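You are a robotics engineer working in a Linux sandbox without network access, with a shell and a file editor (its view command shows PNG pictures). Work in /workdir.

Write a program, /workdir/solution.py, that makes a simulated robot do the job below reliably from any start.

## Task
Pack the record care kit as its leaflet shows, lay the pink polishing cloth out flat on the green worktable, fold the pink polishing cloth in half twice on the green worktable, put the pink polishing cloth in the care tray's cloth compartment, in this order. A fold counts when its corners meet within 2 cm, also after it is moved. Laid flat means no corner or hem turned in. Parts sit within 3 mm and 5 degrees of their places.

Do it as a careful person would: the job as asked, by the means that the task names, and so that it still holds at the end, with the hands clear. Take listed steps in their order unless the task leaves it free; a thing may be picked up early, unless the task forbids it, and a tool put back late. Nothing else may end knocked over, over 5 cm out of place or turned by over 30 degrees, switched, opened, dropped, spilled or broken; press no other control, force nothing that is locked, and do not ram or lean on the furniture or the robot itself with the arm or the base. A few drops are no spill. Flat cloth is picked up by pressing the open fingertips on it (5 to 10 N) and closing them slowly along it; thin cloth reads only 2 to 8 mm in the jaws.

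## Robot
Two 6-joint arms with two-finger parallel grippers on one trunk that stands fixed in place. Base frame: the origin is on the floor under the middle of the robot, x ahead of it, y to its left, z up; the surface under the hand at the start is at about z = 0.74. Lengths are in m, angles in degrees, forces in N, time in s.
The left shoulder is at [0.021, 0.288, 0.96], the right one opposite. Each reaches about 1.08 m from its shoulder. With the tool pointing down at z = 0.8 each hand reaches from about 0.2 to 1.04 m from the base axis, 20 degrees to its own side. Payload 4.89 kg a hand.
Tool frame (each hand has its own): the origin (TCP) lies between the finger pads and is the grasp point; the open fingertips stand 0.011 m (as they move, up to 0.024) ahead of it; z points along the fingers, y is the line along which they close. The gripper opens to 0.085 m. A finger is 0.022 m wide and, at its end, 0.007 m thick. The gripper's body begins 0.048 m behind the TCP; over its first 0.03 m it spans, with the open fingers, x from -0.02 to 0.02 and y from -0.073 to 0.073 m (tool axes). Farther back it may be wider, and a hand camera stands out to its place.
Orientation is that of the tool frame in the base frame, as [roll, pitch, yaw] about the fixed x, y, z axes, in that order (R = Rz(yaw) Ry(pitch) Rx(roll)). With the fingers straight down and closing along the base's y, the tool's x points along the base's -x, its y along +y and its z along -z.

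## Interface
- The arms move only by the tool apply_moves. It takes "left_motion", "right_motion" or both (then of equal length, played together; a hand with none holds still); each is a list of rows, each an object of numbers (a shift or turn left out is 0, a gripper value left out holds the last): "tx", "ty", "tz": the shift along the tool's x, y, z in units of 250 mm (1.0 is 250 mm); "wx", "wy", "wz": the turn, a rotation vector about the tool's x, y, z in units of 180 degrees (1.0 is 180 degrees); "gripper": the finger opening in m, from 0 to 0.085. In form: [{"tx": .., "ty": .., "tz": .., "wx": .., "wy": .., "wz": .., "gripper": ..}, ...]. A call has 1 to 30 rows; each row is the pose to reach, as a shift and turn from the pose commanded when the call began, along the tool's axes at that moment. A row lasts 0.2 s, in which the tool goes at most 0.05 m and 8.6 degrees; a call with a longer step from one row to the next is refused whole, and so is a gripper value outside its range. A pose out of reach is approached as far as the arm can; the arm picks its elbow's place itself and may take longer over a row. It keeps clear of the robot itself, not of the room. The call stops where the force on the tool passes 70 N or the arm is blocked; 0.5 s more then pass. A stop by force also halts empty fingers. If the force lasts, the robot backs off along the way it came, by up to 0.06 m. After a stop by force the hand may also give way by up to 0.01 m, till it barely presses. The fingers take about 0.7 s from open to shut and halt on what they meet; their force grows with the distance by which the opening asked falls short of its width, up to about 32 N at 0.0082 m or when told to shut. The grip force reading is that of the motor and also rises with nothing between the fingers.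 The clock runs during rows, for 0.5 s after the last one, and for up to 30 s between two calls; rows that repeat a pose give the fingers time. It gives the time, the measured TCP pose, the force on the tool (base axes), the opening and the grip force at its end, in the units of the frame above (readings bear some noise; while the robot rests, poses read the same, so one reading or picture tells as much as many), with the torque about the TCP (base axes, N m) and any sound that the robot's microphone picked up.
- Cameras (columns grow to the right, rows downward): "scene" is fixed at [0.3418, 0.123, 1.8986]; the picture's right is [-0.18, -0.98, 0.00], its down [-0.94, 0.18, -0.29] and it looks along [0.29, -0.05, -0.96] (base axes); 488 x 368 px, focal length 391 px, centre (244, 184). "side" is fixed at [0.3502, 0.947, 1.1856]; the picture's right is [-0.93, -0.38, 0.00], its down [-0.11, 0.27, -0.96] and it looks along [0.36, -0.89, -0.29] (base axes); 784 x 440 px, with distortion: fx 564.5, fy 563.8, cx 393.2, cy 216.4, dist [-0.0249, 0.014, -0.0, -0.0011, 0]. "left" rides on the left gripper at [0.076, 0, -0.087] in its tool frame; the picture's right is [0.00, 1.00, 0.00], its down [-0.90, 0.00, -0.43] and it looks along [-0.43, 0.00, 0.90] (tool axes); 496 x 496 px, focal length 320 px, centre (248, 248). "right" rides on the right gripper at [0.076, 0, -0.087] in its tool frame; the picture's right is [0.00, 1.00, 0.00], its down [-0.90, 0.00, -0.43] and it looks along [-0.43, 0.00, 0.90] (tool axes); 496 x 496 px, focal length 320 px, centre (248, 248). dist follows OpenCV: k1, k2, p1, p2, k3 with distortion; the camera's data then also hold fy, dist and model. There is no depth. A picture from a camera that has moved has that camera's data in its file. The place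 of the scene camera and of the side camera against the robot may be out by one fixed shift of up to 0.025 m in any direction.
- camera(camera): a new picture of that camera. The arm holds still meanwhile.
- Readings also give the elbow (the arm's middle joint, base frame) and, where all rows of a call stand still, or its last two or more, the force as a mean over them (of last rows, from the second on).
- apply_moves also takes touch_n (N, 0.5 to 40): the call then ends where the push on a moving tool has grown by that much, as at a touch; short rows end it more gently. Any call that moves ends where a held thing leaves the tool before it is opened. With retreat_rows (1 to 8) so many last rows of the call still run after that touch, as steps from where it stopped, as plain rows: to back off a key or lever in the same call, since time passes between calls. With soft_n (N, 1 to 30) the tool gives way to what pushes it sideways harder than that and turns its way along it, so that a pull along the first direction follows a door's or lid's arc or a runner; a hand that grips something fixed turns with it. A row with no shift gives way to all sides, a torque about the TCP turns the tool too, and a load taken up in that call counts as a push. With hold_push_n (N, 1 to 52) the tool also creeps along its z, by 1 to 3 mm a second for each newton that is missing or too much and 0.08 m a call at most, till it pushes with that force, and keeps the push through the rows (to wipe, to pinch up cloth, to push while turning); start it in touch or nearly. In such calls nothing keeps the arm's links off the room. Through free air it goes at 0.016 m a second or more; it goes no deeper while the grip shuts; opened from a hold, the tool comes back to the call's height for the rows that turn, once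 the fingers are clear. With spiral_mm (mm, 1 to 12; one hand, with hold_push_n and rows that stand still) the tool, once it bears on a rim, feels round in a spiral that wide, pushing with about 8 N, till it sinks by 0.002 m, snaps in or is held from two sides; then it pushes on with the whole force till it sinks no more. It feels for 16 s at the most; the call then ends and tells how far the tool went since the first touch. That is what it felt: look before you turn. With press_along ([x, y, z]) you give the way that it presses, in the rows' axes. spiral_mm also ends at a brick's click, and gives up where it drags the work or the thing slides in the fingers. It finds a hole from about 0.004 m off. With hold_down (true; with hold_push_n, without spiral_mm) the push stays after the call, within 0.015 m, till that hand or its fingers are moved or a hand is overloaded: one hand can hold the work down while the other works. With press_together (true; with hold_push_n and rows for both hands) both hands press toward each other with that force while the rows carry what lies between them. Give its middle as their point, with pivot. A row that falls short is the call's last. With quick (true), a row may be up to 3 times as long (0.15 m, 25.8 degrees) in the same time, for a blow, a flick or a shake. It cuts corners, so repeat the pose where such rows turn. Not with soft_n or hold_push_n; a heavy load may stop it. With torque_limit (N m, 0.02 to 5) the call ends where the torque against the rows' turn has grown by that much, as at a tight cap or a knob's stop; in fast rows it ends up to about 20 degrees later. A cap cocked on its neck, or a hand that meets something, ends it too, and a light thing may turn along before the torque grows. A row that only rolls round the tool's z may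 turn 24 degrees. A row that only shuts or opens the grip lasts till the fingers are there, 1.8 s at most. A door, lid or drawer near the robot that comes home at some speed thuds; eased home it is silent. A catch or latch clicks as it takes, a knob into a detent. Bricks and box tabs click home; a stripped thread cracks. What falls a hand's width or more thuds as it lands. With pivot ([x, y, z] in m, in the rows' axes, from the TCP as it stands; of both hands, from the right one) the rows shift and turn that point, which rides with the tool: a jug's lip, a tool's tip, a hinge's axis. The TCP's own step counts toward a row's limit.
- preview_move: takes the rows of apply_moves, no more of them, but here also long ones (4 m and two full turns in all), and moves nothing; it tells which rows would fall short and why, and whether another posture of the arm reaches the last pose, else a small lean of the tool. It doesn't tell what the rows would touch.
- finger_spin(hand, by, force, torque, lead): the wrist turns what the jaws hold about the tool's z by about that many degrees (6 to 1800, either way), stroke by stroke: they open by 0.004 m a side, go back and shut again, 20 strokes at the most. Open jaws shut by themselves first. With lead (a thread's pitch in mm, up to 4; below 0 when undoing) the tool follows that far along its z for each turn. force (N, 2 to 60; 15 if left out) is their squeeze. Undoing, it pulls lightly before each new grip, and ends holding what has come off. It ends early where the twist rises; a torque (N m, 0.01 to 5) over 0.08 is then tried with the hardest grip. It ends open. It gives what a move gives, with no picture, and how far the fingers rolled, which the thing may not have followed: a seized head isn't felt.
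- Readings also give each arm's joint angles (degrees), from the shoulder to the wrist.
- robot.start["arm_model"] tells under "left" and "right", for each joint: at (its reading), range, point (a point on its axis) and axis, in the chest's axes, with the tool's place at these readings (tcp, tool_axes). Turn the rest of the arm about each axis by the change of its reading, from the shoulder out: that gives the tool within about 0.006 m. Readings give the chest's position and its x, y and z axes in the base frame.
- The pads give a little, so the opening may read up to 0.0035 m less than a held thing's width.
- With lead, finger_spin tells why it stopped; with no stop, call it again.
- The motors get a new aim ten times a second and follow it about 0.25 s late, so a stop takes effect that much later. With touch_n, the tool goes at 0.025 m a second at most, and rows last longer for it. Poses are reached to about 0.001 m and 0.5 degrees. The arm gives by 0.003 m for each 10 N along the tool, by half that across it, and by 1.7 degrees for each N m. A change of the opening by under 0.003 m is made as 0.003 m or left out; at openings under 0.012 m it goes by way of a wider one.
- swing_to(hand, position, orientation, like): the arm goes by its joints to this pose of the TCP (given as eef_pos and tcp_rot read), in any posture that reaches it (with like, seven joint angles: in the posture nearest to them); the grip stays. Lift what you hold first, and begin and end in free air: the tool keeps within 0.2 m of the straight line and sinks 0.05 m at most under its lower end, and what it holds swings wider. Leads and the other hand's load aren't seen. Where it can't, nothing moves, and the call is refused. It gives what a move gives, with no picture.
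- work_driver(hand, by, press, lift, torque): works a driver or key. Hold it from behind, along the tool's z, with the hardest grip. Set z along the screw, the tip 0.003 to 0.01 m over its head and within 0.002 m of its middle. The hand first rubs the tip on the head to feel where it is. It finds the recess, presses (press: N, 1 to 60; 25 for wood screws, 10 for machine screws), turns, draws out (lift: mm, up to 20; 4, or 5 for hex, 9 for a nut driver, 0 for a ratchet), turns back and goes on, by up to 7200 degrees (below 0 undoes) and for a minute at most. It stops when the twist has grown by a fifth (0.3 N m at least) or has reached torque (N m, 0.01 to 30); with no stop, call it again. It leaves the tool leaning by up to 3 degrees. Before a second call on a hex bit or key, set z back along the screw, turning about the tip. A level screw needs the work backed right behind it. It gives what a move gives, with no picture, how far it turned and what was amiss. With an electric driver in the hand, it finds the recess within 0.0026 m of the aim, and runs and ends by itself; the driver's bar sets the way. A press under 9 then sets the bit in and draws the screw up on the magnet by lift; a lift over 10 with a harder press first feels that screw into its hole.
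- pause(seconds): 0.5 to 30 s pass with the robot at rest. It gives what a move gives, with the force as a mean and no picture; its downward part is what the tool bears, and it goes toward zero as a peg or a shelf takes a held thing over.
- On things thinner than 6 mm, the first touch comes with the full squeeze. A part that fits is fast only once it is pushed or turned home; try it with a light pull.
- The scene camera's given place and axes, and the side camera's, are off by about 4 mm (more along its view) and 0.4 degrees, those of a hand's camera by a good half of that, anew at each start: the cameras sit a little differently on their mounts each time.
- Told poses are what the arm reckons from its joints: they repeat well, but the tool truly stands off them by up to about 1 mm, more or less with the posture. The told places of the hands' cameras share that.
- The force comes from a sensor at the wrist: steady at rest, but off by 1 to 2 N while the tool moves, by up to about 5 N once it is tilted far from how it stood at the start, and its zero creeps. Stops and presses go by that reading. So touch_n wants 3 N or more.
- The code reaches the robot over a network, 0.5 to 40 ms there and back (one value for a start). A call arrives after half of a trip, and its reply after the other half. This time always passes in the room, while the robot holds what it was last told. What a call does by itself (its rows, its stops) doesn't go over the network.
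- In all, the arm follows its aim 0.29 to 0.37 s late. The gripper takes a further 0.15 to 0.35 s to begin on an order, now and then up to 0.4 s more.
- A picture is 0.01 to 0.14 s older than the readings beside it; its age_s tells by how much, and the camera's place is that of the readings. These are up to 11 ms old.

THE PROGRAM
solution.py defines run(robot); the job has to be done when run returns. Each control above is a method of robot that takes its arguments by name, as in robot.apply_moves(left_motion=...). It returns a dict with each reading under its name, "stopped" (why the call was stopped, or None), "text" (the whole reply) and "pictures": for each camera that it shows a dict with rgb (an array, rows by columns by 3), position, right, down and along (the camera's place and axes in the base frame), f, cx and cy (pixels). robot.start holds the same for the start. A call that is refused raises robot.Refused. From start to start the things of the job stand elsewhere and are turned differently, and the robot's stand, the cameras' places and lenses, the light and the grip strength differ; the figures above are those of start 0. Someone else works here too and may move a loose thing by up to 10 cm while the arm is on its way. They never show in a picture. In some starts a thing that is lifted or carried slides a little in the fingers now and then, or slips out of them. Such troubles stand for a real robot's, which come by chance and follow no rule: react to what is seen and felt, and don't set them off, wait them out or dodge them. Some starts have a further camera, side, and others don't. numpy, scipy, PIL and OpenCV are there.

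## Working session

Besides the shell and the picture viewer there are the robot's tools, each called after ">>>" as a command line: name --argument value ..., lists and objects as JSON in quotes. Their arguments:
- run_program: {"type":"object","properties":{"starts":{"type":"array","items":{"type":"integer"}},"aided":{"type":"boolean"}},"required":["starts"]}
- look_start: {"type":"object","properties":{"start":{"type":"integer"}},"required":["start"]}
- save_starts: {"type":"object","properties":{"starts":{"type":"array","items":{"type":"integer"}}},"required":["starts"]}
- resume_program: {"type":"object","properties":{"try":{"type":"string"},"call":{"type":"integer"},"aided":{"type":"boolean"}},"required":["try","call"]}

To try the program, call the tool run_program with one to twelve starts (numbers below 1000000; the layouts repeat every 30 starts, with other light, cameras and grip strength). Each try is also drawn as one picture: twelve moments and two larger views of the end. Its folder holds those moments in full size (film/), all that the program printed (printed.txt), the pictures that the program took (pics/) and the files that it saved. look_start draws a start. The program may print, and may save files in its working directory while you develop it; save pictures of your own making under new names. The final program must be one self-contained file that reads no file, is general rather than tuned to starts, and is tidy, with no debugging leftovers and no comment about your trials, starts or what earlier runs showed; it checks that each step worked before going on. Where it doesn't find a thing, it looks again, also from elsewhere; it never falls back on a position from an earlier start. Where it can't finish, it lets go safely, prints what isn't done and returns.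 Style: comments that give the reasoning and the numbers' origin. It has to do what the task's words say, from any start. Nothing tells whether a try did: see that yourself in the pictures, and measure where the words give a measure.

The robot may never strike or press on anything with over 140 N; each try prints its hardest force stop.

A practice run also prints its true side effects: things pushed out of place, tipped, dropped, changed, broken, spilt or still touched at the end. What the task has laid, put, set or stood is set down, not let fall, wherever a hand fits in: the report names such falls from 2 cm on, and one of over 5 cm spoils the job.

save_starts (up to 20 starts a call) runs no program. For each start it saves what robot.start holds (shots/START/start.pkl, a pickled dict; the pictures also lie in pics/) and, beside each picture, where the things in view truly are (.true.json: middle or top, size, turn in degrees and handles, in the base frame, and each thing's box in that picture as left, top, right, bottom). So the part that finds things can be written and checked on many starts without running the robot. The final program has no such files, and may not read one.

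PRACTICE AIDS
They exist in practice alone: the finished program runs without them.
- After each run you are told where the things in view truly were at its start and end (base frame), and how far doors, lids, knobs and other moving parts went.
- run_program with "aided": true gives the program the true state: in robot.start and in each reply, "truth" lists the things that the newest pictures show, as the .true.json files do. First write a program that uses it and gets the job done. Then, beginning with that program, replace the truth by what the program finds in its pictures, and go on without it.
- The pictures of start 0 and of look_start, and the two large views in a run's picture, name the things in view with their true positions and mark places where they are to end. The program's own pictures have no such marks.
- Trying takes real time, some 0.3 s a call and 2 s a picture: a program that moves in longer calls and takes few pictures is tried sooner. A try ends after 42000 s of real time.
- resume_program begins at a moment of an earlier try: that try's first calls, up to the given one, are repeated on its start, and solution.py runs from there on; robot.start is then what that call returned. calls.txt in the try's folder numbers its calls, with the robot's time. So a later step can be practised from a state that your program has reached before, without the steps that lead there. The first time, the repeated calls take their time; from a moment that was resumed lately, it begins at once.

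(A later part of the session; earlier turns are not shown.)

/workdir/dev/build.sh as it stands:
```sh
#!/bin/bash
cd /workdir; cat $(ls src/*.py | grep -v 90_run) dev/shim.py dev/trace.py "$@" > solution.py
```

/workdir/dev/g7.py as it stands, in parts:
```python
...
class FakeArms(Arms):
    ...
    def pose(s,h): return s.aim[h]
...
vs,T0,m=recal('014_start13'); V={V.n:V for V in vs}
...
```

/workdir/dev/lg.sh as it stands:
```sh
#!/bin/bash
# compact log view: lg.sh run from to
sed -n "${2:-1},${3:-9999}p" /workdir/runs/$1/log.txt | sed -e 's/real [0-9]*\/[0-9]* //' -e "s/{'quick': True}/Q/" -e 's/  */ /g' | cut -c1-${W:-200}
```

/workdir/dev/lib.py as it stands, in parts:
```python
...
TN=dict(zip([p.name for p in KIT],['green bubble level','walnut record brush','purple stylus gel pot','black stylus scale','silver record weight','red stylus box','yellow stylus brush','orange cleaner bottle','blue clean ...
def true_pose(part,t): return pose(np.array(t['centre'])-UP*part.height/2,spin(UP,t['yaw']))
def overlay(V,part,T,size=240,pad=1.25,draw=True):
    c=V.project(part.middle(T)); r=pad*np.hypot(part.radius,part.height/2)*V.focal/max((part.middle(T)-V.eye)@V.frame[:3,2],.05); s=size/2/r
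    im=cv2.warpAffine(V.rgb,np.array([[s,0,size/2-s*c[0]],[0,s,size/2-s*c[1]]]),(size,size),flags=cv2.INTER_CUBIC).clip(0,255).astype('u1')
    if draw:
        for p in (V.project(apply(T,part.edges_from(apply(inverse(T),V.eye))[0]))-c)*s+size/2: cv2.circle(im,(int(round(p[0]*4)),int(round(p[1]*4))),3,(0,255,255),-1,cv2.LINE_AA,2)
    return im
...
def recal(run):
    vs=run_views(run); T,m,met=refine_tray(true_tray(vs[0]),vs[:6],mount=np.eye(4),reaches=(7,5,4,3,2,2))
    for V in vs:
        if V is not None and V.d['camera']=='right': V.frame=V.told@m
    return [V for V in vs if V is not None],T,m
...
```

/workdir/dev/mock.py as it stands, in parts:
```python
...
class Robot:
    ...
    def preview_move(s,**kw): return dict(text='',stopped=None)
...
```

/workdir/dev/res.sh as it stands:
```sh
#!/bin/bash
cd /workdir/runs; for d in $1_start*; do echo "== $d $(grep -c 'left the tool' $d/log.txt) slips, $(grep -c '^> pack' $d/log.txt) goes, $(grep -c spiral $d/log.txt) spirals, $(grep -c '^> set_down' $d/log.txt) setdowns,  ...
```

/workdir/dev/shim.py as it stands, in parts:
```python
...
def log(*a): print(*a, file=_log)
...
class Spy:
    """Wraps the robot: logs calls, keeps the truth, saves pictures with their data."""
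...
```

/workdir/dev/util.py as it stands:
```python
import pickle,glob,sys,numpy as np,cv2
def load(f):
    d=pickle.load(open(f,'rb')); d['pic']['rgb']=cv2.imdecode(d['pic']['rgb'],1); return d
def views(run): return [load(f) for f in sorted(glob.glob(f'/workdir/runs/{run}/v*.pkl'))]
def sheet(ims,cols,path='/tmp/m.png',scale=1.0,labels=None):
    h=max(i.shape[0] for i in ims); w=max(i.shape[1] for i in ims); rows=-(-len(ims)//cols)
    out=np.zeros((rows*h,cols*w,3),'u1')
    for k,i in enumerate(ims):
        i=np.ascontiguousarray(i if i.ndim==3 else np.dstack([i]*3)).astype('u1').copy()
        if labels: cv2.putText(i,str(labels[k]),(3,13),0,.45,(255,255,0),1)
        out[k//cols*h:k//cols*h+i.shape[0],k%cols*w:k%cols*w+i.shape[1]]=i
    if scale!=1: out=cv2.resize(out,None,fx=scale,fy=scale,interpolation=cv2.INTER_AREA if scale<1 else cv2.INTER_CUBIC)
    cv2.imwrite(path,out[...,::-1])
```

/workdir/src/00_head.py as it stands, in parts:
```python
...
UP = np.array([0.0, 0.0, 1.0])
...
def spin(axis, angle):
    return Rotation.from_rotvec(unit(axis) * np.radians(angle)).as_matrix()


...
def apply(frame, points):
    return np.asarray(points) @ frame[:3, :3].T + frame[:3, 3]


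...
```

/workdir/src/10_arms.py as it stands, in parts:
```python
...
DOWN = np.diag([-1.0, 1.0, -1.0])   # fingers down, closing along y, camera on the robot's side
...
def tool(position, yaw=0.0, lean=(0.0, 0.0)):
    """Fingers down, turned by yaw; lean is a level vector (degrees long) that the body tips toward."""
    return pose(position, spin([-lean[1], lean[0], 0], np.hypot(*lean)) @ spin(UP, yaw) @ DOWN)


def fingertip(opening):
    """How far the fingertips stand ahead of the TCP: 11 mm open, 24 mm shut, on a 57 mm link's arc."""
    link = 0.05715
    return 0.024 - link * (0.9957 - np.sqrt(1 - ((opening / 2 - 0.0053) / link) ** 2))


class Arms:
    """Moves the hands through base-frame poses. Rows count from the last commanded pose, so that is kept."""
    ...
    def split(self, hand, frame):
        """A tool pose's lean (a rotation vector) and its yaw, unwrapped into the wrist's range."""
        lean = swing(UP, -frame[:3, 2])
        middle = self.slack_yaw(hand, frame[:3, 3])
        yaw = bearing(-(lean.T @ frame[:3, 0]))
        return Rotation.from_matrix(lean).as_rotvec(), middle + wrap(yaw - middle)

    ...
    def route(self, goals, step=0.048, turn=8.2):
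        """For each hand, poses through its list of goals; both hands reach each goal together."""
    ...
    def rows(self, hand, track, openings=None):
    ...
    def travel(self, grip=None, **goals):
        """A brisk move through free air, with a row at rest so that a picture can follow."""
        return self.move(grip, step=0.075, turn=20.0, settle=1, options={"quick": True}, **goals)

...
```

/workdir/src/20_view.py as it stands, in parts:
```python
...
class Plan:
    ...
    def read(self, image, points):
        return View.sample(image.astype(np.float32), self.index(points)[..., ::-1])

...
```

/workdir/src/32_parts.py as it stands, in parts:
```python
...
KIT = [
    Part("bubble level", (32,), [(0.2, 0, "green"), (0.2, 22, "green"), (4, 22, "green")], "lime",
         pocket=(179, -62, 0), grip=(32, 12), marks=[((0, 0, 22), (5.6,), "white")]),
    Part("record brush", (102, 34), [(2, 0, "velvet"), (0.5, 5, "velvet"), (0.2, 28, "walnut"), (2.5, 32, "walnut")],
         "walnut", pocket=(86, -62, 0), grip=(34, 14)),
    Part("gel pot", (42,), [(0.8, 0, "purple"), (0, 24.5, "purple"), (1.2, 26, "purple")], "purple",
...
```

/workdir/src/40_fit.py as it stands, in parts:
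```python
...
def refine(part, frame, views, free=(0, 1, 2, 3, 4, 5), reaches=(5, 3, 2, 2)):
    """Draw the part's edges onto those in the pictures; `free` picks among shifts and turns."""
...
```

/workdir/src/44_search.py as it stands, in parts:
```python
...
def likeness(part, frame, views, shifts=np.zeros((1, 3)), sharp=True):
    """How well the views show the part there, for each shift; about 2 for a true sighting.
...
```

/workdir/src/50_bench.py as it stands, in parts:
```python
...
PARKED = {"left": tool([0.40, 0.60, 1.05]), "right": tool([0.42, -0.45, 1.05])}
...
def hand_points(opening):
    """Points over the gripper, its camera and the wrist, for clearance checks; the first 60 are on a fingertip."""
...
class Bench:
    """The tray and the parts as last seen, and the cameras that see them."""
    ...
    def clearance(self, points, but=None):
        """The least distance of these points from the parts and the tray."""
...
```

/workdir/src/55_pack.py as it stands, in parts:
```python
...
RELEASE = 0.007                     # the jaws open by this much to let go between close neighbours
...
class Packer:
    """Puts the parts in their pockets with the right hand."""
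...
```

>>> run_program --starts '[8,16,21,23,12,28,13,1]' --aided true

```text
start 8: the program ran to its end; ended at 255 s after 212 calls; force stops 0; side effects: none; picture: runs/016_start8/film.png
truly, at the start (base frame, m): record care tray middle [0.577, -0.2, 0.761], turned -90.0 degrees; blue cleaner bottle middle [0.428, 0.098, 0.758], turned -180.0 degrees; orange cleaner bottle middle [0.43, -0.385, 0.776], turned -93.0 degrees; yellow stylus brush middle [0.43, -0.082, 0.774], turned -90.0 degrees; silver record weight middle [0.322, -0.013, 0.766], turned 14.0 degrees; black stylus scale middle [0.359, -0.427, 0.758], turned -156.0 degrees; walnut record brush middle [0.365, -0.24, 0.765], turned -94.0 degrees; green bubble level middle [0.32, -0.086, 0.756], turned -101.0 degrees; brass spindle adapter middle [0.43, -0.31, 0.765], turned -88.0 degrees; red stylus box middle [0.42, -0.128, 0.762], turned -131.0 degrees; purple stylus gel pot middle [0.433, -0.232, 0.762], turned -95.0 degrees; pink polishing cloth middle [0.675, 0.321, 0.756], its own corners [[0.704, 0.432, 0.742], [0.715, 0.345, 0.744], [0.736, 0.227, 0.741], [0.58, 0.34, 0.741]], 33% lying open; green worktable top [0.62, -0.18, 0.74], turned -90.0 degrees; care tray's cloth compartment top [0.577, -0.079, 0.755], turned -90.0 degrees; care kit leaflet middle [1.008, 0.258, 0.975], turned -90.0 degrees; box leaflet middle [0.995, -0.63, 0.975], turned -90.0 degrees
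truly, at the end (base frame, m): record care tray middle [0.577, -0.2, 0.761], turned -90.0 degrees; blue cleaner bottle middle [0.428, 0.098, 0.758], turned -180.0 degrees; orange cleaner bottle middle [0.43, -0.385, 0.776], turned -93.0 degrees; yellow stylus brush middle [0.43, -0.082, 0.774], turned -90.0 degrees; silver record weight middle [0.322, -0.013, 0.766], turned 14.0 degrees; black stylus scale middle [0.359, -0.428, 0.758], turned -156.0 degrees; walnut record brush middle [0.514, -0.286, 0.771], turned 90.0 degrees; green bubble level middle [0.514, -0.38, 0.766], turned 165.0 degrees; brass spindle adapter middle [0.43, -0.31, 0.765], turned -88.0 degrees; red stylus box middle [0.42, -0.128, 0.762], turned -131.0 degrees; purple stylus gel pot middle [0.391, -0.539, 0.753], turned -97.0 degrees; pink polishing cloth middle [0.675, 0.321, 0.756], its own corners [[0.704, 0.432, 0.742], [0.715, 0.345, 0.744], [0.736, 0.227, 0.741], [0.58, 0.34, 0.741]], 33% lying open; green worktable top [0.62, -0.18, 0.74], turned -90.0 degrees; care tray's cloth compartment top [0.577, -0.079, 0.755], turned -90.0 degrees; beige work board middle [0.505, -0.2, 0.744], turned -90.0 degrees; yellow kids t-shirt middle [0.733, -0.735, 0.772], its own corners (two of the hem, then the upper outer ends) [[0.654, -0.74, 0.741], [0.726, -0.731, 0.741], [0.783, -0.834, 0.741], [0.679, -0.659, 0.741]], the middle of its top edge [0.817, -0.758, 0.745], 20% lying open

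start 16: the program ran to its end; ended at 254 s after 212 calls; force stops 0; side effects: none; picture: runs/016_start16/film.png
truly, at the start (base frame, m): record care tray middle [0.727, -0.2, 0.761], turned -90.0 degrees; blue cleaner bottle middle [0.475, 0.09, 0.758], turned 4.0 degrees; orange cleaner bottle middle [0.58, -0.385, 0.776], turned -93.0 degrees; yellow stylus brush middle [0.58, -0.082, 0.774], turned -90.0 degrees; silver record weight middle [0.653, 0.105, 0.759], turned -23.0 degrees; black stylus scale middle [0.512, -0.399, 0.76], turned -34.0 degrees; walnut record brush middle [0.515, -0.24, 0.765], turned -94.0 degrees; green bubble level middle [0.536, -0.089, 0.76], turned 7.0 degrees; brass spindle adapter middle [0.58, -0.31, 0.765], turned -88.0 degrees; red stylus box middle [0.574, -0.174, 0.762], turned 171.0 degrees; purple stylus gel pot middle [0.583, -0.232, 0.762], turned -95.0 degrees; pink polishing cloth middle [0.897, 0.384, 0.759], its own corners [[0.852, 0.467, 0.741], [0.892, 0.393, 0.741], [0.991, 0.353, 0.742], [0.855, 0.368, 0.741]], 28% lying open; green worktable top [0.77, -0.18, 0.74], turned -90.0 degrees; care tray's cloth compartment top [0.727, -0.079, 0.755], turned -90.0 degrees; beige work board middle [0.655, -0.2, 0.744], turned -90.0 degrees
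truly, at the end (base frame, m): record care tray middle [0.727, -0.2, 0.761], turned -90.0 degrees; blue cleaner bottle middle [0.475, 0.09, 0.758], turned 4.0 degrees; orange cleaner bottle middle [0.58, -0.385, 0.776], turned -93.0 degrees; yellow stylus brush middle [0.58, -0.082, 0.774], turned -90.0 degrees; silver record weight middle [0.653, 0.105, 0.759], turned -23.0 degrees; black stylus scale middle [0.512, -0.399, 0.76], turned -34.0 degrees; walnut record brush middle [0.665, -0.287, 0.771], turned 90.0 degrees; green bubble level middle [0.665, -0.379, 0.766], turned -85.0 degrees; brass spindle adapter middle [0.58, -0.31, 0.765], turned -88.0 degrees; red stylus box middle [0.574, -0.174, 0.762], turned 171.0 degrees; purple stylus gel pot middle [0.567, -0.028, 0.762], turned -49.0 degrees; pink polishing cloth middle [0.897, 0.384, 0.759], its own corners [[0.852, 0.467, 0.741], [0.892, 0.393, 0.741], [0.991, 0.353, 0.742], [0.855, 0.368, 0.741]], 28% lying open; green worktable top [0.77, -0.18, 0.74], turned -90.0 degrees; care tray's cloth compartment top [0.727, -0.079, 0.755], turned -90.0 degrees; beige work board middle [0.655, -0.2, 0.744], turned -90.0 degrees

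start 21: the program ran to its end; ended at 236 s after 204 calls; force stops 0; side effects: none; picture: runs/016_start21/film.png
truly, at the start (base frame, m): record care tray middle [0.677, -0.15, 0.761], turned -90.0 degrees; blue cleaner bottle middle [0.475, 0.14, 0.758], turned -178.0 degrees; orange cleaner bottle middle [0.53, -0.335, 0.776], turned -93.0 degrees; yellow stylus brush middle [0.523, -0.01, 0.774], turned -2.0 degrees; silver record weight middle [0.601, 0.123, 0.759], turned 86.0 degrees; black stylus scale middle [0.465, -0.315, 0.76], turned -84.0 degrees; walnut record brush middle [0.465, -0.19, 0.765], turned -94.0 degrees; green bubble level middle [0.418, -0.024, 0.756], turned -60.0 degrees; brass spindle adapter middle [0.53, -0.26, 0.765], turned -88.0 degrees; red stylus box middle [0.53, -0.098, 0.762], turned -85.0 degrees; purple stylus gel pot middle [0.539, -0.174, 0.762], turned -9.0 degrees; pink polishing cloth middle [0.772, 0.362, 0.758], its own corners [[0.782, 0.467, 0.741], [0.788, 0.376, 0.741], [0.846, 0.293, 0.741], [0.676, 0.363, 0.741]], 31% lying open; green worktable top [0.72, -0.13, 0.74], turned -90.0 degrees; care tray's cloth compartment top [0.677, -0.029, 0.755], turned -90.0 degrees; beige work board middle [0.605, -0.15, 0.744], turned -90.0 degrees; care kit leaflet middle [1.102, 0.312, 0.975], turned -91.0 degrees
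truly, at the end (base frame, m): record care tray middle [0.677, -0.15, 0.761], turned -90.0 degrees; blue cleaner bottle middle [0.475, 0.14, 0.758], turned -178.0 degrees; orange cleaner bottle middle [0.53, -0.335, 0.776], turned -93.0 degrees; yellow stylus brush middle [0.523, -0.01, 0.774], turned -2.0 degrees; silver record weight middle [0.601, 0.123, 0.759], turned 86.0 degrees; black stylus scale middle [0.465, -0.315, 0.76], turned -84.0 degrees; walnut record brush middle [0.615, -0.238, 0.771], turned 90.0 degrees; green bubble level middle [0.616, -0.329, 0.766], turned -149.0 degrees; brass spindle adapter middle [0.53, -0.26, 0.765], turned -88.0 degrees; red stylus box middle [0.53, -0.098, 0.762], turned -85.0 degrees; purple stylus gel pot middle [0.482, 0.022, 0.762], turned -9.0 degrees; pink polishing cloth middle [0.772, 0.362, 0.758], its own corners [[0.782, 0.467, 0.741], [0.788, 0.376, 0.741], [0.846, 0.293, 0.741], [0.676, 0.363, 0.741]], 31% lying open; green worktable top [0.72, -0.13, 0.74], turned -90.0 degrees; care tray's cloth compartment top [0.677, -0.029, 0.755], turned -90.0 degrees; beige work board middle [0.605, -0.15, 0.744], turned -90.0 degrees

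start 23: the program ran to its end; ended at 44 s after 67 calls; force stops 0; side effects: none; picture: runs/016_start23/film.png
truly, at the start (base frame, m): record care tray middle [0.577, -0.3, 0.761], turned -90.0 degrees; blue cleaner bottle middle [0.332, -0.013, 0.758], turned -179.0 degrees; orange cleaner bottle middle [0.431, -0.51, 0.776], turned 12.0 degrees; yellow stylus brush middle [0.455, -0.167, 0.774], turned 38.0 degrees; silver record weight middle [0.428, 0.013, 0.759], turned 177.0 degrees; black stylus scale middle [0.357, -0.509, 0.76], turned -161.0 degrees; walnut record brush middle [0.365, -0.34, 0.765], turned -94.0 degrees; green bubble level middle [0.357, -0.2, 0.76], turned 4.0 degrees; brass spindle adapter middle [0.43, -0.41, 0.765], turned -88.0 degrees; red stylus box middle [0.443, -0.277, 0.762], turned -9.0 degrees; purple stylus gel pot middle [0.431, -0.346, 0.762], turned 177.0 degrees; pink polishing cloth middle [0.735, 0.251, 0.76], its own corners [[0.726, 0.357, 0.742], [0.747, 0.272, 0.741], [0.82, 0.189, 0.741], [0.645, 0.243, 0.741]], 30% lying open; green worktable top [0.62, -0.28, 0.74], turned -90.0 degrees; care tray's cloth compartment top [0.577, -0.179, 0.755], turned -90.0 degrees; beige work board middle [0.505, -0.3, 0.744], turned -90.0 degrees
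truly, at the end (base frame, m): record care tray middle [0.577, -0.3, 0.761], turned -90.0 degrees; blue cleaner bottle middle [0.332, -0.013, 0.758], turned -179.0 degrees; orange cleaner bottle middle [0.431, -0.51, 0.776], turned 11.0 degrees; yellow stylus brush middle [0.455, -0.167, 0.774], turned 38.0 degrees; silver record weight middle [0.428, 0.013, 0.759], turned 177.0 degrees; black stylus scale middle [0.357, -0.509, 0.76], turned -161.0 degrees; walnut record brush middle [0.365, -0.34, 0.765], turned -94.0 degrees; green bubble level middle [0.514, -0.48, 0.766], turned -89.0 degrees; brass spindle adapter middle [0.43, -0.41, 0.765], turned -88.0 degrees; red stylus box middle [0.443, -0.277, 0.762], turned -9.0 degrees; purple stylus gel pot middle [0.431, -0.346, 0.762], turned 177.0 degrees; pink polishing cloth middle [0.735, 0.251, 0.76], its own corners [[0.726, 0.357, 0.742], [0.747, 0.272, 0.741], [0.82, 0.189, 0.741], [0.645, 0.243, 0.741]], 30% lying open; green worktable top [0.62, -0.28, 0.74], turned -90.0 degrees; care tray's cloth compartment top [0.577, -0.179, 0.755], turned -90.0 degrees; beige work board middle [0.505, -0.3, 0.744], turned -90.0 degrees

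start 12: the program ran to its end; ended at 294 s after 250 calls; force stops 0; side effects: none; picture: runs/016_start12/film.png
truly, at the start (base frame, m): record care tray middle [0.534, -0.21, 0.761], turned 95.0 degrees; blue cleaner bottle middle [0.466, 0.149, 0.788], turned -174.0 degrees; orange cleaner bottle middle [0.38, -0.335, 0.776], turned -93.0 degrees; yellow stylus brush middle [0.366, -0.007, 0.774], turned -1.0 degrees; silver record weight middle [0.306, 0.046, 0.768], turned -168.0 degrees; black stylus scale middle [0.315, -0.315, 0.76], turned -84.0 degrees; walnut record brush middle [0.315, -0.19, 0.765], turned -94.0 degrees; green bubble level middle [0.289, -0.069, 0.76], turned 53.0 degrees; brass spindle adapter middle [0.38, -0.26, 0.765], turned -88.0 degrees; red stylus box middle [0.38, -0.098, 0.762], turned -85.0 degrees; purple stylus gel pot middle [0.383, -0.182, 0.762], turned -95.0 degrees; pink polishing cloth middle [0.549, 0.414, 0.759], its own corners [[0.546, 0.527, 0.743], [0.581, 0.445, 0.741], [0.633, 0.349, 0.741], [0.474, 0.373, 0.741]], 30% lying open; green worktable top [0.57, -0.13, 0.74], turned -90.0 degrees; care tray's cloth compartment top [0.544, -0.33, 0.755], turned 95.0 degrees; beige work board middle [0.455, -0.15, 0.744], turned -90.0 degrees
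truly, at the end (base frame, m): record care tray middle [0.534, -0.213, 0.761], turned 94.0 degrees; blue cleaner bottle middle [0.466, 0.149, 0.788], turned -174.0 degrees; orange cleaner bottle middle [0.38, -0.335, 0.776], turned -93.0 degrees; yellow stylus brush middle [0.366, -0.007, 0.774], turned -1.0 degrees; silver record weight middle [0.306, 0.046, 0.768], turned -168.0 degrees; black stylus scale middle [0.315, -0.315, 0.76], turned -84.0 degrees; walnut record brush middle [0.59, -0.122, 0.771], turned -86.0 degrees; green bubble level middle [0.584, -0.029, 0.766], turned 149.0 degrees; brass spindle adapter middle [0.38, -0.26, 0.765], turned -88.0 degrees; red stylus box middle [0.38, -0.098, 0.762], turned -85.0 degrees; purple stylus gel pot middle [0.326, -0.498, 0.753], turned -96.0 degrees; pink polishing cloth middle [0.549, 0.414, 0.759], its own corners [[0.546, 0.527, 0.743], [0.581, 0.445, 0.741], [0.633, 0.349, 0.741], [0.474, 0.373, 0.741]], 30% lying open; green worktable top [0.57, -0.13, 0.74], turned -90.0 degrees; care tray's cloth compartment top [0.543, -0.334, 0.755], turned 94.0 degrees; beige work board middle [0.455, -0.15, 0.744], turned -90.0 degrees; yellow kids t-shirt middle [0.683, -0.685, 0.772], its own corners (two of the hem, then the upper outer ends) [[0.604, -0.69, 0.741], [0.676, -0.681, 0.741], [0.733, -0.784, 0.741], [0.629, -0.609, 0.741]], the middle of its top edge [0.767, -0.708, 0.745], 20% lying open

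start 28: the program ran to its end; ended at 458 s after 364 calls; force stops 0; side effects: none; picture: runs/016_start28/film.png
truly, at the start (base frame, m): record care tray middle [0.62, -0.322, 0.761], turned 88.0 degrees; blue cleaner bottle middle [0.474, 0.126, 0.788], turned -115.0 degrees; orange cleaner bottle middle [0.489, -0.342, 0.776], turned 34.0 degrees; yellow stylus brush middle [0.484, -0.027, 0.774], turned -91.0 degrees; silver record weight middle [0.373, 0.142, 0.759], turned 5.0 degrees; black stylus scale middle [0.435, -0.363, 0.76], turned -85.0 degrees; walnut record brush middle [0.416, -0.184, 0.765], turned -95.0 degrees; green bubble level middle [0.418, -0.069, 0.76], turned -92.0 degrees; brass spindle adapter middle [0.479, -0.255, 0.765], turned -89.0 degrees; red stylus box middle [0.486, -0.122, 0.762], turned -24.0 degrees; purple stylus gel pot middle [0.484, -0.177, 0.762], turned -96.0 degrees; pink polishing cloth middle [0.744, 0.413, 0.757], its own corners [[0.705, 0.526, 0.741], [0.757, 0.467, 0.743], [0.851, 0.405, 0.741], [0.665, 0.339, 0.741]], 35% lying open; green worktable top [0.67, -0.13, 0.74], turned -90.0 degrees; care tray's cloth compartment top [0.617, -0.442, 0.755], turned 88.0 degrees; beige work board middle [0.556, -0.146, 0.744], turned -91.0 degrees; care kit leaflet middle [1.045, 0.289, 0.975], turned -89.0 degrees
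truly, at the end (base frame, m): record care tray middle [0.62, -0.322, 0.761], turned 88.0 degrees; blue cleaner bottle middle [0.564, -0.265, 0.802], turned 94.0 degrees; orange cleaner bottle middle [0.565, -0.204, 0.782], turned -45.0 degrees; yellow stylus brush middle [0.568, -0.144, 0.78], turned 11.0 degrees; silver record weight middle [0.624, -0.257, 0.774], turned 4.0 degrees; black stylus scale middle [0.625, -0.163, 0.766], turned 88.0 degrees; walnut record brush middle [0.685, -0.236, 0.771], turned -91.0 degrees; green bubble level middle [0.687, -0.144, 0.766], turned -13.0 degrees; brass spindle adapter middle [0.563, -0.325, 0.771], turned 180.0 degrees; red stylus box middle [0.622, -0.329, 0.768], turned 178.0 degrees; purple stylus gel pot middle [0.68, -0.329, 0.768], turned 33.0 degrees; pink polishing cloth middle [0.744, 0.413, 0.757], its own corners [[0.705, 0.526, 0.741], [0.757, 0.467, 0.743], [0.851, 0.405, 0.741], [0.665, 0.339, 0.741]], 35% lying open; green worktable top [0.67, -0.13, 0.74], turned -90.0 degrees; care tray's cloth compartment top [0.617, -0.443, 0.755], turned 88.0 degrees; beige work board middle [0.556, -0.146, 0.744], turned -91.0 degrees

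start 13: the program ran to its end; ended at 235 s after 206 calls; force stops 0; side effects: none; picture: runs/016_start13/film.png
truly, at the start (base frame, m): record care tray middle [0.627, -0.25, 0.761], turned -90.0 degrees; blue cleaner bottle middle [0.515, 0.022, 0.788], turned 137.0 degrees; orange cleaner bottle middle [0.491, -0.442, 0.776], turned -176.0 degrees; yellow stylus brush middle [0.48, -0.132, 0.774], turned -90.0 degrees; silver record weight middle [0.389, -0.107, 0.768], turned 171.0 degrees; black stylus scale middle [0.408, -0.485, 0.756], turned 180.0 degrees; walnut record brush middle [0.415, -0.29, 0.765], turned -94.0 degrees; green bubble level middle [0.392, -0.18, 0.76], turned 19.0 degrees; brass spindle adapter middle [0.48, -0.36, 0.765], turned -88.0 degrees; red stylus box middle [0.493, -0.195, 0.762], turned -111.0 degrees; purple stylus gel pot middle [0.487, -0.292, 0.762], turned 122.0 degrees; pink polishing cloth middle [0.679, 0.285, 0.757], its own corners [[0.685, 0.404, 0.741], [0.703, 0.303, 0.741], [0.764, 0.221, 0.741], [0.58, 0.271, 0.741]], 33% lying open; green worktable top [0.67, -0.23, 0.74], turned -90.0 degrees; care tray's cloth compartment top [0.627, -0.129, 0.755], turned -90.0 degrees; beige work board middle [0.555, -0.25, 0.744], turned -90.0 degrees
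truly, at the end (base frame, m): record care tray middle [0.627, -0.25, 0.761], turned -90.0 degrees; blue cleaner bottle middle [0.515, 0.022, 0.788], turned 137.0 degrees; orange cleaner bottle middle [0.491, -0.442, 0.776], turned -176.0 degrees; yellow stylus brush middle [0.48, -0.132, 0.774], turned -90.0 degrees; silver record weight middle [0.389, -0.107, 0.768], turned 171.0 degrees; black stylus scale middle [0.408, -0.485, 0.756], turned -180.0 degrees; walnut record brush middle [0.565, -0.336, 0.771], turned 90.0 degrees; green bubble level middle [0.566, -0.43, 0.766], turned -76.0 degrees; brass spindle adapter middle [0.48, -0.36, 0.765], turned -88.0 degrees; red stylus box middle [0.493, -0.195, 0.762], turned -111.0 degrees; purple stylus gel pot middle [0.446, -0.315, 0.762], turned 123.0 degrees; pink polishing cloth middle [0.679, 0.285, 0.757], its own corners [[0.685, 0.404, 0.741], [0.703, 0.303, 0.741], [0.764, 0.221, 0.741], [0.58, 0.271, 0.741]], 33% lying open; green worktable top [0.67, -0.23, 0.74], turned -90.0 degrees; care tray's cloth compartment top [0.627, -0.129, 0.755], turned -90.0 degrees; beige work board middle [0.555, -0.25, 0.744], turned -90.0 degrees

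start 1: the program ran to its end; ended at 254 s after 226 calls; force stops 0; side effects: none; picture: runs/016_start1/film.png
truly, at the start (base frame, m): record care tray middle [0.677, -0.2, 0.761], turned -90.0 degrees; blue cleaner bottle middle [0.556, 0.121, 0.788], turned 67.0 degrees; orange cleaner bottle middle [0.53, -0.385, 0.776], turned -93.0 degrees; yellow stylus brush middle [0.53, -0.082, 0.774], turned -90.0 degrees; silver record weight middle [0.446, -0.027, 0.768], turned 152.0 degrees; black stylus scale middle [0.465, -0.365, 0.76], turned -84.0 degrees; walnut record brush middle [0.461, -0.23, 0.765], turned -104.0 degrees; green bubble level middle [0.478, -0.118, 0.76], turned -64.0 degrees; brass spindle adapter middle [0.53, -0.31, 0.765], turned -88.0 degrees; red stylus box middle [0.53, -0.148, 0.762], turned -85.0 degrees; purple stylus gel pot middle [0.533, -0.232, 0.762], turned -95.0 degrees; pink polishing cloth middle [0.75, 0.341, 0.758], its own corners [[0.762, 0.466, 0.76], [0.75, 0.364, 0.741], [0.83, 0.269, 0.741], [0.659, 0.335, 0.741]], 32% lying open; green worktable top [0.72, -0.18, 0.74], turned -90.0 degrees; care tray's cloth compartment top [0.677, -0.079, 0.755], turned -90.0 degrees; beige work board middle [0.605, -0.2, 0.744], turned -90.0 degrees; yellow kids t-shirt middle [0.833, -0.736, 0.772], its own corners (two of the hem, then the upper outer ends) [[0.754, -0.74, 0.741], [0.826, -0.732, 0.741], [0.882, -0.834, 0.741], [0.778, -0.659, 0.741]], the middle of its top edge [0.917, -0.758, 0.745], 20% lying open
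truly, at the end (base frame, m): record care tray middle [0.677, -0.2, 0.761], turned -90.0 degrees; blue cleaner bottle middle [0.556, 0.121, 0.788], turned 67.0 degrees; orange cleaner bottle middle [0.53, -0.385, 0.776], turned -93.0 degrees; yellow stylus brush middle [0.53, -0.082, 0.774], turned -90.0 degrees; silver record weight middle [0.446, -0.027, 0.768], turned 152.0 degrees; black stylus scale middle [0.465, -0.365, 0.76], turned -84.0 degrees; walnut record brush middle [0.616, -0.287, 0.771], turned 90.0 degrees; green bubble level middle [0.615, -0.38, 0.766], turned -154.0 degrees; brass spindle adapter middle [0.53, -0.31, 0.765], turned -88.0 degrees; red stylus box middle [0.53, -0.148, 0.762], turned -85.0 degrees; purple stylus gel pot middle [0.474, -0.556, 0.753], turned -95.0 degrees; pink polishing cloth middle [0.75, 0.341, 0.758], its own corners [[0.762, 0.466, 0.76], [0.75, 0.364, 0.741], [0.83, 0.269, 0.741], [0.659, 0.335, 0.741]], 32% lying open; green worktable top [0.72, -0.18, 0.74], turned -90.0 degrees; care tray's cloth compartment top [0.677, -0.079, 0.755], turned -90.0 degrees; beige work board middle [0.605, -0.2, 0.744], turned -90.0 degrees; yellow kids t-shirt middle [0.833, -0.736, 0.772], its own corners (two of the hem, then the upper outer ends) [[0.754, -0.74, 0.741], [0.826, -0.732, 0.741], [0.882, -0.834, 0.741], [0.778, -0.659, 0.741]], the middle of its top edge [0.917, -0.758, 0.745], 20% lying open
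```

```bash
cd /workdir; r=$(ls runs | tail -1 | cut -c1-3); dev/res.sh $r
```

```text
== 016_start1 0 slips, 14 goes, 1 spirals, 12 setdowns, 0 unseated, 7 trayoff
GIVEUP the gel pot could not be packed
RESULT parts not seated: [('gel pot', [0.474, -0.556, 0.753], 0), ('stylus scale', [0.465, -0.365, 0.76], 0), ('record weight', [0.446, -0.027, 0.768], 0), ('stylus box', [0.53, -0.148, 0.762], 0), ('stylus brush', [0.53, -0.082, 0.774], 0), ('orange bottle', 
== 016_start12 0 slips, 15 goes, 2 spirals, 13 setdowns, 0 unseated, 2 trayoff
GIVEUP the gel pot could not be packed
RESULT parts not seated: [('gel pot', [0.326, -0.498, 0.753], 0), ('stylus scale', [0.315, -0.315, 0.76], 0), ('record weight', [0.306, 0.046, 0.768], 0), ('stylus box', [0.38, -0.098, 0.762], 0), ('stylus brush', [0.366, -0.007, 0.774], 0), ('orange bottle', 
== 016_start13 0 slips, 14 goes, 0 spirals, 11 setdowns, 0 unseated, 3 trayoff
GIVEUP the gel pot could not be packed
RESULT parts not seated: [('gel pot', [0.446, -0.315, 0.762], 0), ('stylus scale', [0.408, -0.485, 0.756], 17), ('record weight', [0.389, -0.107, 0.768], 0), ('stylus box', [0.493, -0.195, 0.762], 0), ('stylus brush', [0.48, -0.132, 0.774], 0), ('orange bottle
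== 016_start16 0 slips, 14 goes, 0 spirals, 12 setdowns, 0 unseated, 6 trayoff
GIVEUP the gel pot could not be packed
RESULT parts not seated: [('gel pot', [0.567, -0.028, 0.762], 0), ('stylus scale', [0.512, -0.399, 0.76], 0), ('record weight', [0.653, 0.105, 0.759], 0), ('stylus box', [0.574, -0.174, 0.762], 0), ('stylus brush', [0.58, -0.082, 0.774], 0), ('orange bottle', 
== 016_start21 0 slips, 14 goes, 0 spirals, 11 setdowns, 0 unseated, 0 trayoff
GIVEUP the gel pot could not be packed
RESULT parts not seated: [('gel pot', [0.482, 0.022, 0.762], 0), ('stylus scale', [0.465, -0.315, 0.76], 0), ('record weight', [0.601, 0.123, 0.759], 0), ('stylus box', [0.53, -0.098, 0.762], 0), ('stylus brush', [0.523, -0.01, 0.774], 0), ('orange bottle', [0
== 016_start23 0 slips, 2 goes, 0 spirals, 0 setdowns, 0 unseated, 1 trayoff
GIVEUP there is no room to take the record brush
RESULT parts not seated: [('record brush', [0.365, -0.34, 0.765], 0), ('gel pot', [0.431, -0.346, 0.762], 0), ('stylus scale', [0.357, -0.509, 0.76], 0), ('record weight', [0.428, 0.013, 0.759], 0), ('stylus box', [0.443, -0.277, 0.762], 0), ('stylus brush', [
== 016_start28 3 slips, 24 goes, 0 spirals, 12 setdowns, 0 unseated, 2 trayoff
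== 016_start8 0 slips, 14 goes, 0 spirals, 12 setdowns, 0 unseated, 7 trayoff
GIVEUP the gel pot could not be packed
RESULT parts not seated: [('gel pot', [0.391, -0.539, 0.753], 0), ('stylus scale', [0.359, -0.428, 0.758], 15), ('record weight', [0.322, -0.013, 0.766], 17), ('stylus box', [0.42, -0.128, 0.762], 0), ('stylus brush', [0.43, -0.082, 0.774], 0), ('orange bottle
```

```bash
cd /workdir; n=$(grep -n "> pack gel pot" runs/016_start21/log.txt | head -1 | cut -d: -f1); W=170 dev/lg.sh 016_start21 $n $((n+26)) | grep -v "^ fit\|pic v"; echo; tail -12 runs/016_start23/log.txt | cut -c1-220 | head -9; grep -h HELD runs/016_*/log.txt | grep -v gel | sed 's/  */ /g; s/HELD //' | awk 'NR%2' | cut -c1-80 | head -22
```

```text
> pack gel pot,1
> look_over gel pot,1
 [45] apply 6 Q t 68.5 ('r', [0.637, -0.165, 0.9274], [-179.8, -12.4, 179.8], [0.5, 0.2, -0.4], 0.0413)
< search_parts (gel pot),(.),T[ 0.6775 -0.1518 0. ]/0,{orange bottle,spindle adapter,blue bottle,record weight,stylus brush,stylus -> {gel pot}
< look_over gel pot,1 -> .
> pick gel pot
< choose_grasp gel pot,T[ 0.5379 -0.1748 0.74 ]/0 -> ((T[0. 0. 0.035]/180,0.042,0,-0),0.058)
 [48] apply 6 Q t 71.0 ('r', [0.5375, -0.1751, 0.7984], [-180.0, 0.0, -173.4], [0.0, 0.0, 0.4], 0.0585)
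< confirm gel pot,T[ 0.5379 -0.1748 0.74 ]/0 -> T[ 0.5398 -0.1747 0.749 ]/0
 [50] apply 1 t 72.1 ('r', [0.5397, -0.1748, 0.7984], [-180.0, 0.0, -173.5], [-0.2, 0.2, 0.4], 0.0585)
 [51] apply 2 {'touch_n': 5} t 73.3 ('r', [0.5404, -0.1747, 0.7841], [-180.0, 0.0, -173.5], [-0.3, -0.4, 1.0], 0.0585)
 [52] apply 1 t 75.3 ('r', [0.5404, -0.1747, 0.7841], [-180.0, 0.0, -173.5], [-0.2, -0.4, 1.1], 0.0417)
< pick gel pot -> True
> insert 
< insert -> False
> set_down 
 [54] apply 6 t 77.2 ('r', [0.4758, -0.1045, 0.8273], [-180.0, 0.0, -173.5], [-0.1, -0.1, -0.4], 0.0417)
< carry T[ 0.4758 -0.1046 0.7841]/180 -> True
 [55] apply 2 t 78.3 ('r', [0.4755, -0.1056, 0.7998], [-180.0, 0.0, -173.5], [0.0, 0.7, -0.1], 0.0417)
 [56] apply 10 {'touch_n': 3.5} t 80.5 stopped in row 8 (right hand): the force on the tool changed by as much as was asked; the commanded pose now lies on the row's line
 [57] apply 1 t 81.7 ('r', [0.4755, -0.1049, 0.7842], [-180.0, 0.0, -173.5], [-0.3, -0.5, 0.2], 0.0573)
 [58] apply 5 t 83.3 ('r', [0.4756, -0.1048, 0.8897], [-180.0, 0.0, -173.5], [0.6, 0.1, -0.4], 0.0573)
< set_down -> None

 [58] preview right hand would fall short: row 4 (row 4: the arm would meet the robot's body; short by 0.029 m and 0.0 degrees; no clear posture reaches the last pose from here; it does with the tool turned by [1.0, 15.0
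 [59] preview right hand would fall short: row 3, 4 (row 3: the arm would meet the robot's body; short by 0.013 m and 0.0 degrees; no clear posture reaches the last pose from here; it does with the tool turned by [-1.0, 
 [60] preview right hand would fall short: row 3, 4 (row 3: the arm would meet the robot's body; short by 0.013 m and 0.0 degrees; no clear posture reaches the last pose from here; it does with the tool turned by [1.0, 1
 [61] preview right hand would fall short: row 3, 4 (row 3: the arm would meet the robot's body; short by 0.025 m and 0.0 degrees; no clear posture reaches the last pose from here; it does with the tool turned by [-1.0, 
 [62] preview right hand would fall short: row 4 (row 4: the arm would meet the robot's body; short by 0.024 m and 0.0 degrees; no clear posture reaches the last pose from here; it does with the tool turned by [1.0, 15.0
 [63] preview right hand would fall short: row 4 (row 4: the arm would meet the robot's body; short by 0.029 m and 0.0 degrees; no clear posture reaches the last pose from here; it does with the tool turned by [-1.0, -15
 [64] preview right hand would fall short: row 3, 4 (row 3: the arm would meet the robot's body; short by 0.027 m and 0.0 degrees; no clear posture reaches the last pose from here; it does with the tool turned by [1.0, 1
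 [65] preview right hand would fall short: row 3, 4 (row 3: the arm would meet the robot's body; short by 0.027 m and 0.0 degrees; no clear posture reaches the last pose from here; it does with the tool turned by [-1.0, 
 [66] preview right hand would fall short: row 4 (row 4: the arm would meet the robot's body; short by 0.029 m and 0.0 degrees; no clear posture reaches the last pose from here; it does with the tool turned by [1.0, 15.0
 bubble level change [-0.4 0.2 0. ] 0.0 true [ 0.5 -0.3 -0.3] 0
 bubble level change [ 0.7 -0.5 0. ] 0.0 true [2. 0.2 0. ] 0
 record brush change [ 1.7 -0. -4.8] 1.9 true [-0.5 -3.9 3.9] 19
 bubble level change [0.6 0.1 0. ] 0.0 true [-0.2 0.4 0.6] 0
 bubble level change [ 0.1 -0.1 -0. ] 0.0 true [ 0.4 0.6 -0.3] 1
 bubble level change [-0.8 0.1 0. ] 0.0 true [-0.3 0.4 -0.4] 2
 bubble level change [ 0.1 1.2 -0. ] 0.0 true [ 0.2 -0.2 -0.3] 0
 record brush change [ 0.1 0. -0. ] 0.0 true [-0.4 -1.2 0.1] 7
 record weight change [ 0. -0.8 0. ] 0.0 true [-0.6 -0. -0. ] 0
 stylus brush change [-0.7 0.4 0. ] 0.0 true [-0.3 -0.4 -0.3] 0
 blue bottle change [-1.5 -0.6 0. ] 0.0 true [-0.8 -0.4 -0. ] 0
 bubble level change [0. 0.1 0. ] 0.0 true [-1.1 0.3 0.2] 2
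```

```bash
cd /workdir; grep -B7 -m1 "preview" runs/016_start23/log.txt | cut -c1-330 | grep -v "^  fit"; grep -A7 "> pick stylus scale" runs/014_start12/log.txt | cut -c1-200 | grep -v fit; grep -c preview runs/016_*/log.txt; grep "HELD record brush" runs/016_*/log.txt | cut -c6-130; cd dev; cat > g8.py <<'E'
exec(open('g7.py').read().split("vs,T0")[0])
b=Bench.__new__(Bench); b.arms=FakeArms(); b.tray=pose([.65,-.2,0],spin(UP,-90)); b.loose={}; k=Packer(b)
for i,p in enumerate(KIT):
    out=[]
    for packed in (KIT[:i],[q for q in KIT if q is not p]):
      b.packed=packed
      for rise in (0,.003,.006):
        g=pose([0,0,p.grip_height+rise+fingertip(p.grip_width)],DOWN); pts=hand_points(round(p.grip_width+RELEASE,3))
        c=[b.clearance(apply(b.tray@p.pocket@pose(np.zeros(3),spin(UP,y))@g,pts),p) for y in range(0,360,15 if p.round else 180)]
        out.append('%.1f(%d)'%(max(c)*1000,sum(np.array(c)>0.0015)))
    print(p.name,p.grip_height,*out)
E
python g8.py
```

```text
> look_over record brush,1
 [29] apply 6 {'quick': True} real 6/156 t 43.8  ('r', [0.4619, -0.3308, 0.9297], [179.8, -11.9, -179.9], [-0.4, -0.3, -0.1], 0.0387)
 [30] pic v011 right look_over:record brush,1
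< search_parts (record brush),(.),T[ 0.5774 -0.301   0.    ]/0,{orange bottle,spindle adapter,gel pot,stylus brush,blue bottle,record w -> {record brush}
< look_over record brush,1 -> .
> pick record brush
 [31] preview right hand would fall short: row 3, 4 (row 3: the arm would meet the robot's body; short by 0.016 m and 0.0 degrees; no clear posture reaches the last pose from here; it does with the tool turned by [-1.0, -15.0, 0.0] degrees about the base axes)
> pick stylus scale
< choose_grasp stylus scale,T[ 0.3157 -0.3148  0.749 ]/0 -> (T[0.     0.     0.0348]/180,0.036,0.052)
 [73] apply 8 {'quick': True} real 9/476 t 101.8  ('r', [0.3144, -0.3141, 0.8046], [179.9, 0.2, 96.2], [-0.3, 0.2, 0.4], 0.0525)
 [74] pic v024 right pick:stylus scale
 [75] apply 1  real 4/481 t 102.7  ('r', [0.3148, -0.3153, 0.7977], [180.0, 0.2, 96.3], [-0.2, -0.2, 0.2], 0.0525)
 [76] apply 2 {'touch_n': 5} real 4/485 t 103.7  ('r', [0.3153, -0.3156, 0.7851], [179.9, 0.2, 96.3], [-0.1, 0.4, 0.7], 0.0525)
 [77] apply 1  real 11/496 t 105.7  ('r', [0.3154, -0.3156, 0.785], [179.9, 0.3, 96.3], [-2.0, -0.5, 12.2], 0.0358)
runs/016_start1/log.txt:0
runs/016_start12/log.txt:0
runs/016_start13/log.txt:0
runs/016_start16/log.txt:0
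runs/016_start21/log.txt:0
runs/016_start23/log.txt:36
runs/016_start28/log.txt:0
runs/016_start8/log.txt:0
016_start1/log.txt:  HELD record brush change [-0.4 -0.3  0. ] 0.0 true [ 0.3 -1.9  0.2] 10
016_start12/log.txt:  HELD record brush change [ 0.4  2.7 -3.5] 11.3 true [-0.5 -0.9  0.7] 9
016_start12/log.txt:  HELD record brush change [ 1.7 -0.  -4.8] 1.9 true [-0.5 -3.9  3.9] 19
016_start12/log.txt:  HELD record brush change [ 0.1  0.6 -0. ] 0.0 true [-0.1  0.6  0.8] 0
016_start13/log.txt:  HELD record brush change [ 0.  -0.9 -0. ] 0.0 true [ 0.   0.4 -0.1] 0
016_start16/log.txt:  HELD record brush change [ 0.1 -0.3  0. ] 0.0 true [-0.4  0.8  0.5] 0
016_start21/log.txt:  HELD record brush change [-0.2 -0.2  0. ] 0.0 true [-0.5 -0.1  0.8] 6
016_start28/log.txt:  HELD record brush change [ 0.1  0.  -0. ] 0.0 true [-0.4 -1.2  0.1] 7
016_start8/log.txt:  HELD record brush change [0.8 0.6 0. ] 0.0 true [ 0.3 -0.3 -2.3] 1
bubble level 0.012 0.5(0) 0.5(0) 0.9(0) 0.5(0) 0.5(0) 0.9(0)
record brush 0.014 -0.5(0) -0.2(0) 2.8(2) -0.5(0) -0.2(0) 2.8(2)
gel pot 0.013 -1.0(0) -0.9(0) 2.1(24) -1.0(0) -0.9(0) 2.1(24)
stylus scale 0.012 2.9(2) 5.9(2) 8.9(2) 2.9(2) 5.9(2) 8.9(2)
record weight 0.02 10.8(24) 13.8(24) 16.8(24) 10.8(14) 13.8(14) 16.8(16)
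stylus box 0.013 3.2(2) 3.5(2) 3.8(2) 3.2(2) 3.5(2) 3.8(2)
stylus brush 0.02 10.3(24) 12.7(24) 14.2(24) 10.3(24) 12.7(24) 14.2(24)
orange bottle 0.018 8.5(24) 11.5(24) 14.5(24) 8.5(14) 9.2(14) 10.7(14)
blue bottle 0.042 23.6(24) 24.3(24) 24.7(24) 18.9(24) 20.7(24) 22.9(24)
spindle adapter 0.012 1.2(0) 1.5(0) 1.8(2) 1.2(0) 1.5(0) 1.8(2)
```

```bash
cd /workdir; python - <<'E'
import pickle,numpy as np
np.set_printoptions(precision=3,suppress=True,linewidth=200)
for n in (12,23,8):
    s=pickle.load(open(f'shots/{n}/start.pkl','rb')); m=s['arm_model']['right']
    print(n,s['chest position'] if 'chest position' in s else [k for k in s if 'chest' in k],np.array(m['point'])[:2].ravel(),m['range'])
E
grep "preview" runs/016_start23/log.txt | sed -e 's/.*fall short: //; s/the arm would meet the robot.s body/BODY/; s/no clear posture reaches the last pose from here; it does with the tool turned by//; s/degrees about the base axes//' | sort | uniq -c | sort -rn | head -6 | cut -c1-200; for r in 1 12 21 28; do grep -m1 -A9 "> pick record brush" runs/016_start$r/log.txt | grep -E "confirm|touch_n" | sed 's/  */ /g; s/real [0-9/]*//' | cut -c1-150; done
```

```text
12 [0.0, -0.0001, 0.9599] [ 0.06  -0.42   0.     0.067 -0.282  0.   ] [[-170.0, 170.0], [-95.0, 112.0], [0.0, 0.0], [2.0, 164.0], [-66.0, 273.0], [-170.0, 170.0], [-175.0, 175.0]]
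23 [-0.0001, -0.0001, 0.96] [ 0.06  -0.42   0.     0.085 -0.284  0.   ] [[-170.0, 170.0], [-95.0, 112.0], [0.0, 0.0], [2.0, 164.0], [-66.0, 273.0], [-170.0, 170.0], [-175.0, 175.0]]
8 [0.0, -0.0001, 0.9599] [ 0.06  -0.42   0.     0.099 -0.288  0.   ] [[-170.0, 170.0], [-95.0, 112.0], [0.0, 0.0], [2.0, 164.0], [-66.0, 273.0], [-170.0, 170.0], [-175.0, 175.0]]
      3 row 4 (row 4: BODY; short by 0.029 m and 0.0 degrees;  [1.0, 15.0, 0.0] )
      3 row 4 (row 4: BODY; short by 0.029 m and 0.0 degrees;  [-1.0, -15.0, 0.0] )
      3 row 4 (row 4: BODY; short by 0.024 m and 0.0 degrees;  [1.0, 15.0, 0.0] )
      3 row 4 (row 4: BODY; short by 0.024 m and 0.0 degrees;  [-1.0, -15.0, 0.0] )
      3 row 3, 4 (row 3: BODY; short by 0.027 m and 0.0 degrees;  [1.0, 15.0, 0.0] )
      3 row 3, 4 (row 3: BODY; short by 0.027 m and 0.0 degrees;  [-1.0, -15.0, 0.0] )
< confirm record brush,T[ 0.4593 -0.2289 0.74 ]/0 -> T[ 0.4664 -0.2316 0.7487]/13
< confirm record brush,T[ 0.3146 -0.1887 0.74 ]/0 -> T[ 0.3103 -0.1903 0.7506]/13
< confirm record brush,T[ 0.464 -0.1905 0.749 ]/0 -> T[ 0.4615 -0.1907 0.7505]/10
 [35] apply 3 {'touch_n': 5}  t 50.0 ('r', [0.4673, -0.1894, 0.7869], [170.8, -2.9, -93.8], [0.0, 0.3, 0.1], 0.0503)
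< confirm record brush,T[ 0.4182 -0.1879 0.7558]/16 -> T[ 0.4138 -0.1835 0.7502]/6
```

```bash
cd /workdir; cat > dev/p2.py <<'E'
def run(robot):
    r = Spy(robot); a = Arms(r); out = {}
    a.travel(left=PARKED['left'], right=tool([0.50, -0.30, 0.92]))
    def why(**g):
        tr = a.route(g, step=0.25, turn=60.0)
        t = robot.preview_move(**{h + '_motion': a.rows(h, k) for h, k in tr.items()})['text']
        return '.' if 'fall short' not in t else 'B' if 'body' in t else 'x'
    for yaw in (0, 90, -90):
        log('yaw', yaw)
        for x in np.arange(0.26, 0.45, 0.02):
            log('%.2f' % x, ''.join(why(right=[tool([x, y, 0.89], yaw), tool([x, y, 0.785], yaw)]) for y in np.arange(0.12, -0.60, -0.03)))
    for lean in ((10, 0), (-10, 0), (0, 10), (0, -10)):
        log(lean, ''.join(why(right=[tool([.365, y, 0.89], 90, lean), tool([.365, y, 0.785], 90, lean)]) for y in np.arange(0.12, -0.60, -0.03)))
    log('z', ''.join(why(right=[tool([.365, -.34, 0.95], 90), tool([.365, -.34, z], 90)]) for z in np.arange(0.94, 0.75, -0.01)))
    log(r.last['right_joint angles'])
E
dev/build.sh dev/p2.py; python dev/mock.py 0 2>&1 | tail -1; cd dev; cat > g9.py <<'E'
from lib import *
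P={p.name:p for p in KIT}; w=P['record brush']; ims=[];lab=[]
for r in ('016_start1','016_start21','016_start28','016_start8'):
    vs,T0,m=recal(r); k=0
    for V in vs:
        if 'record brush' in V.tag and k<2:
            q=V.d['all'][TN[w.name]]; F=refine(w,true_pose(w,q),[V],(0,1,5)); k+=1
            ims.append(overlay(V,w,F,370,1.0)); lab.append('%s %d %.2f'%(r,V.n,likeness(w,F,[V])[0]))
sheet(ims,4,labels=lab)
E
python g9.py
```

```text
KeyError: 'right_joint angles'
```

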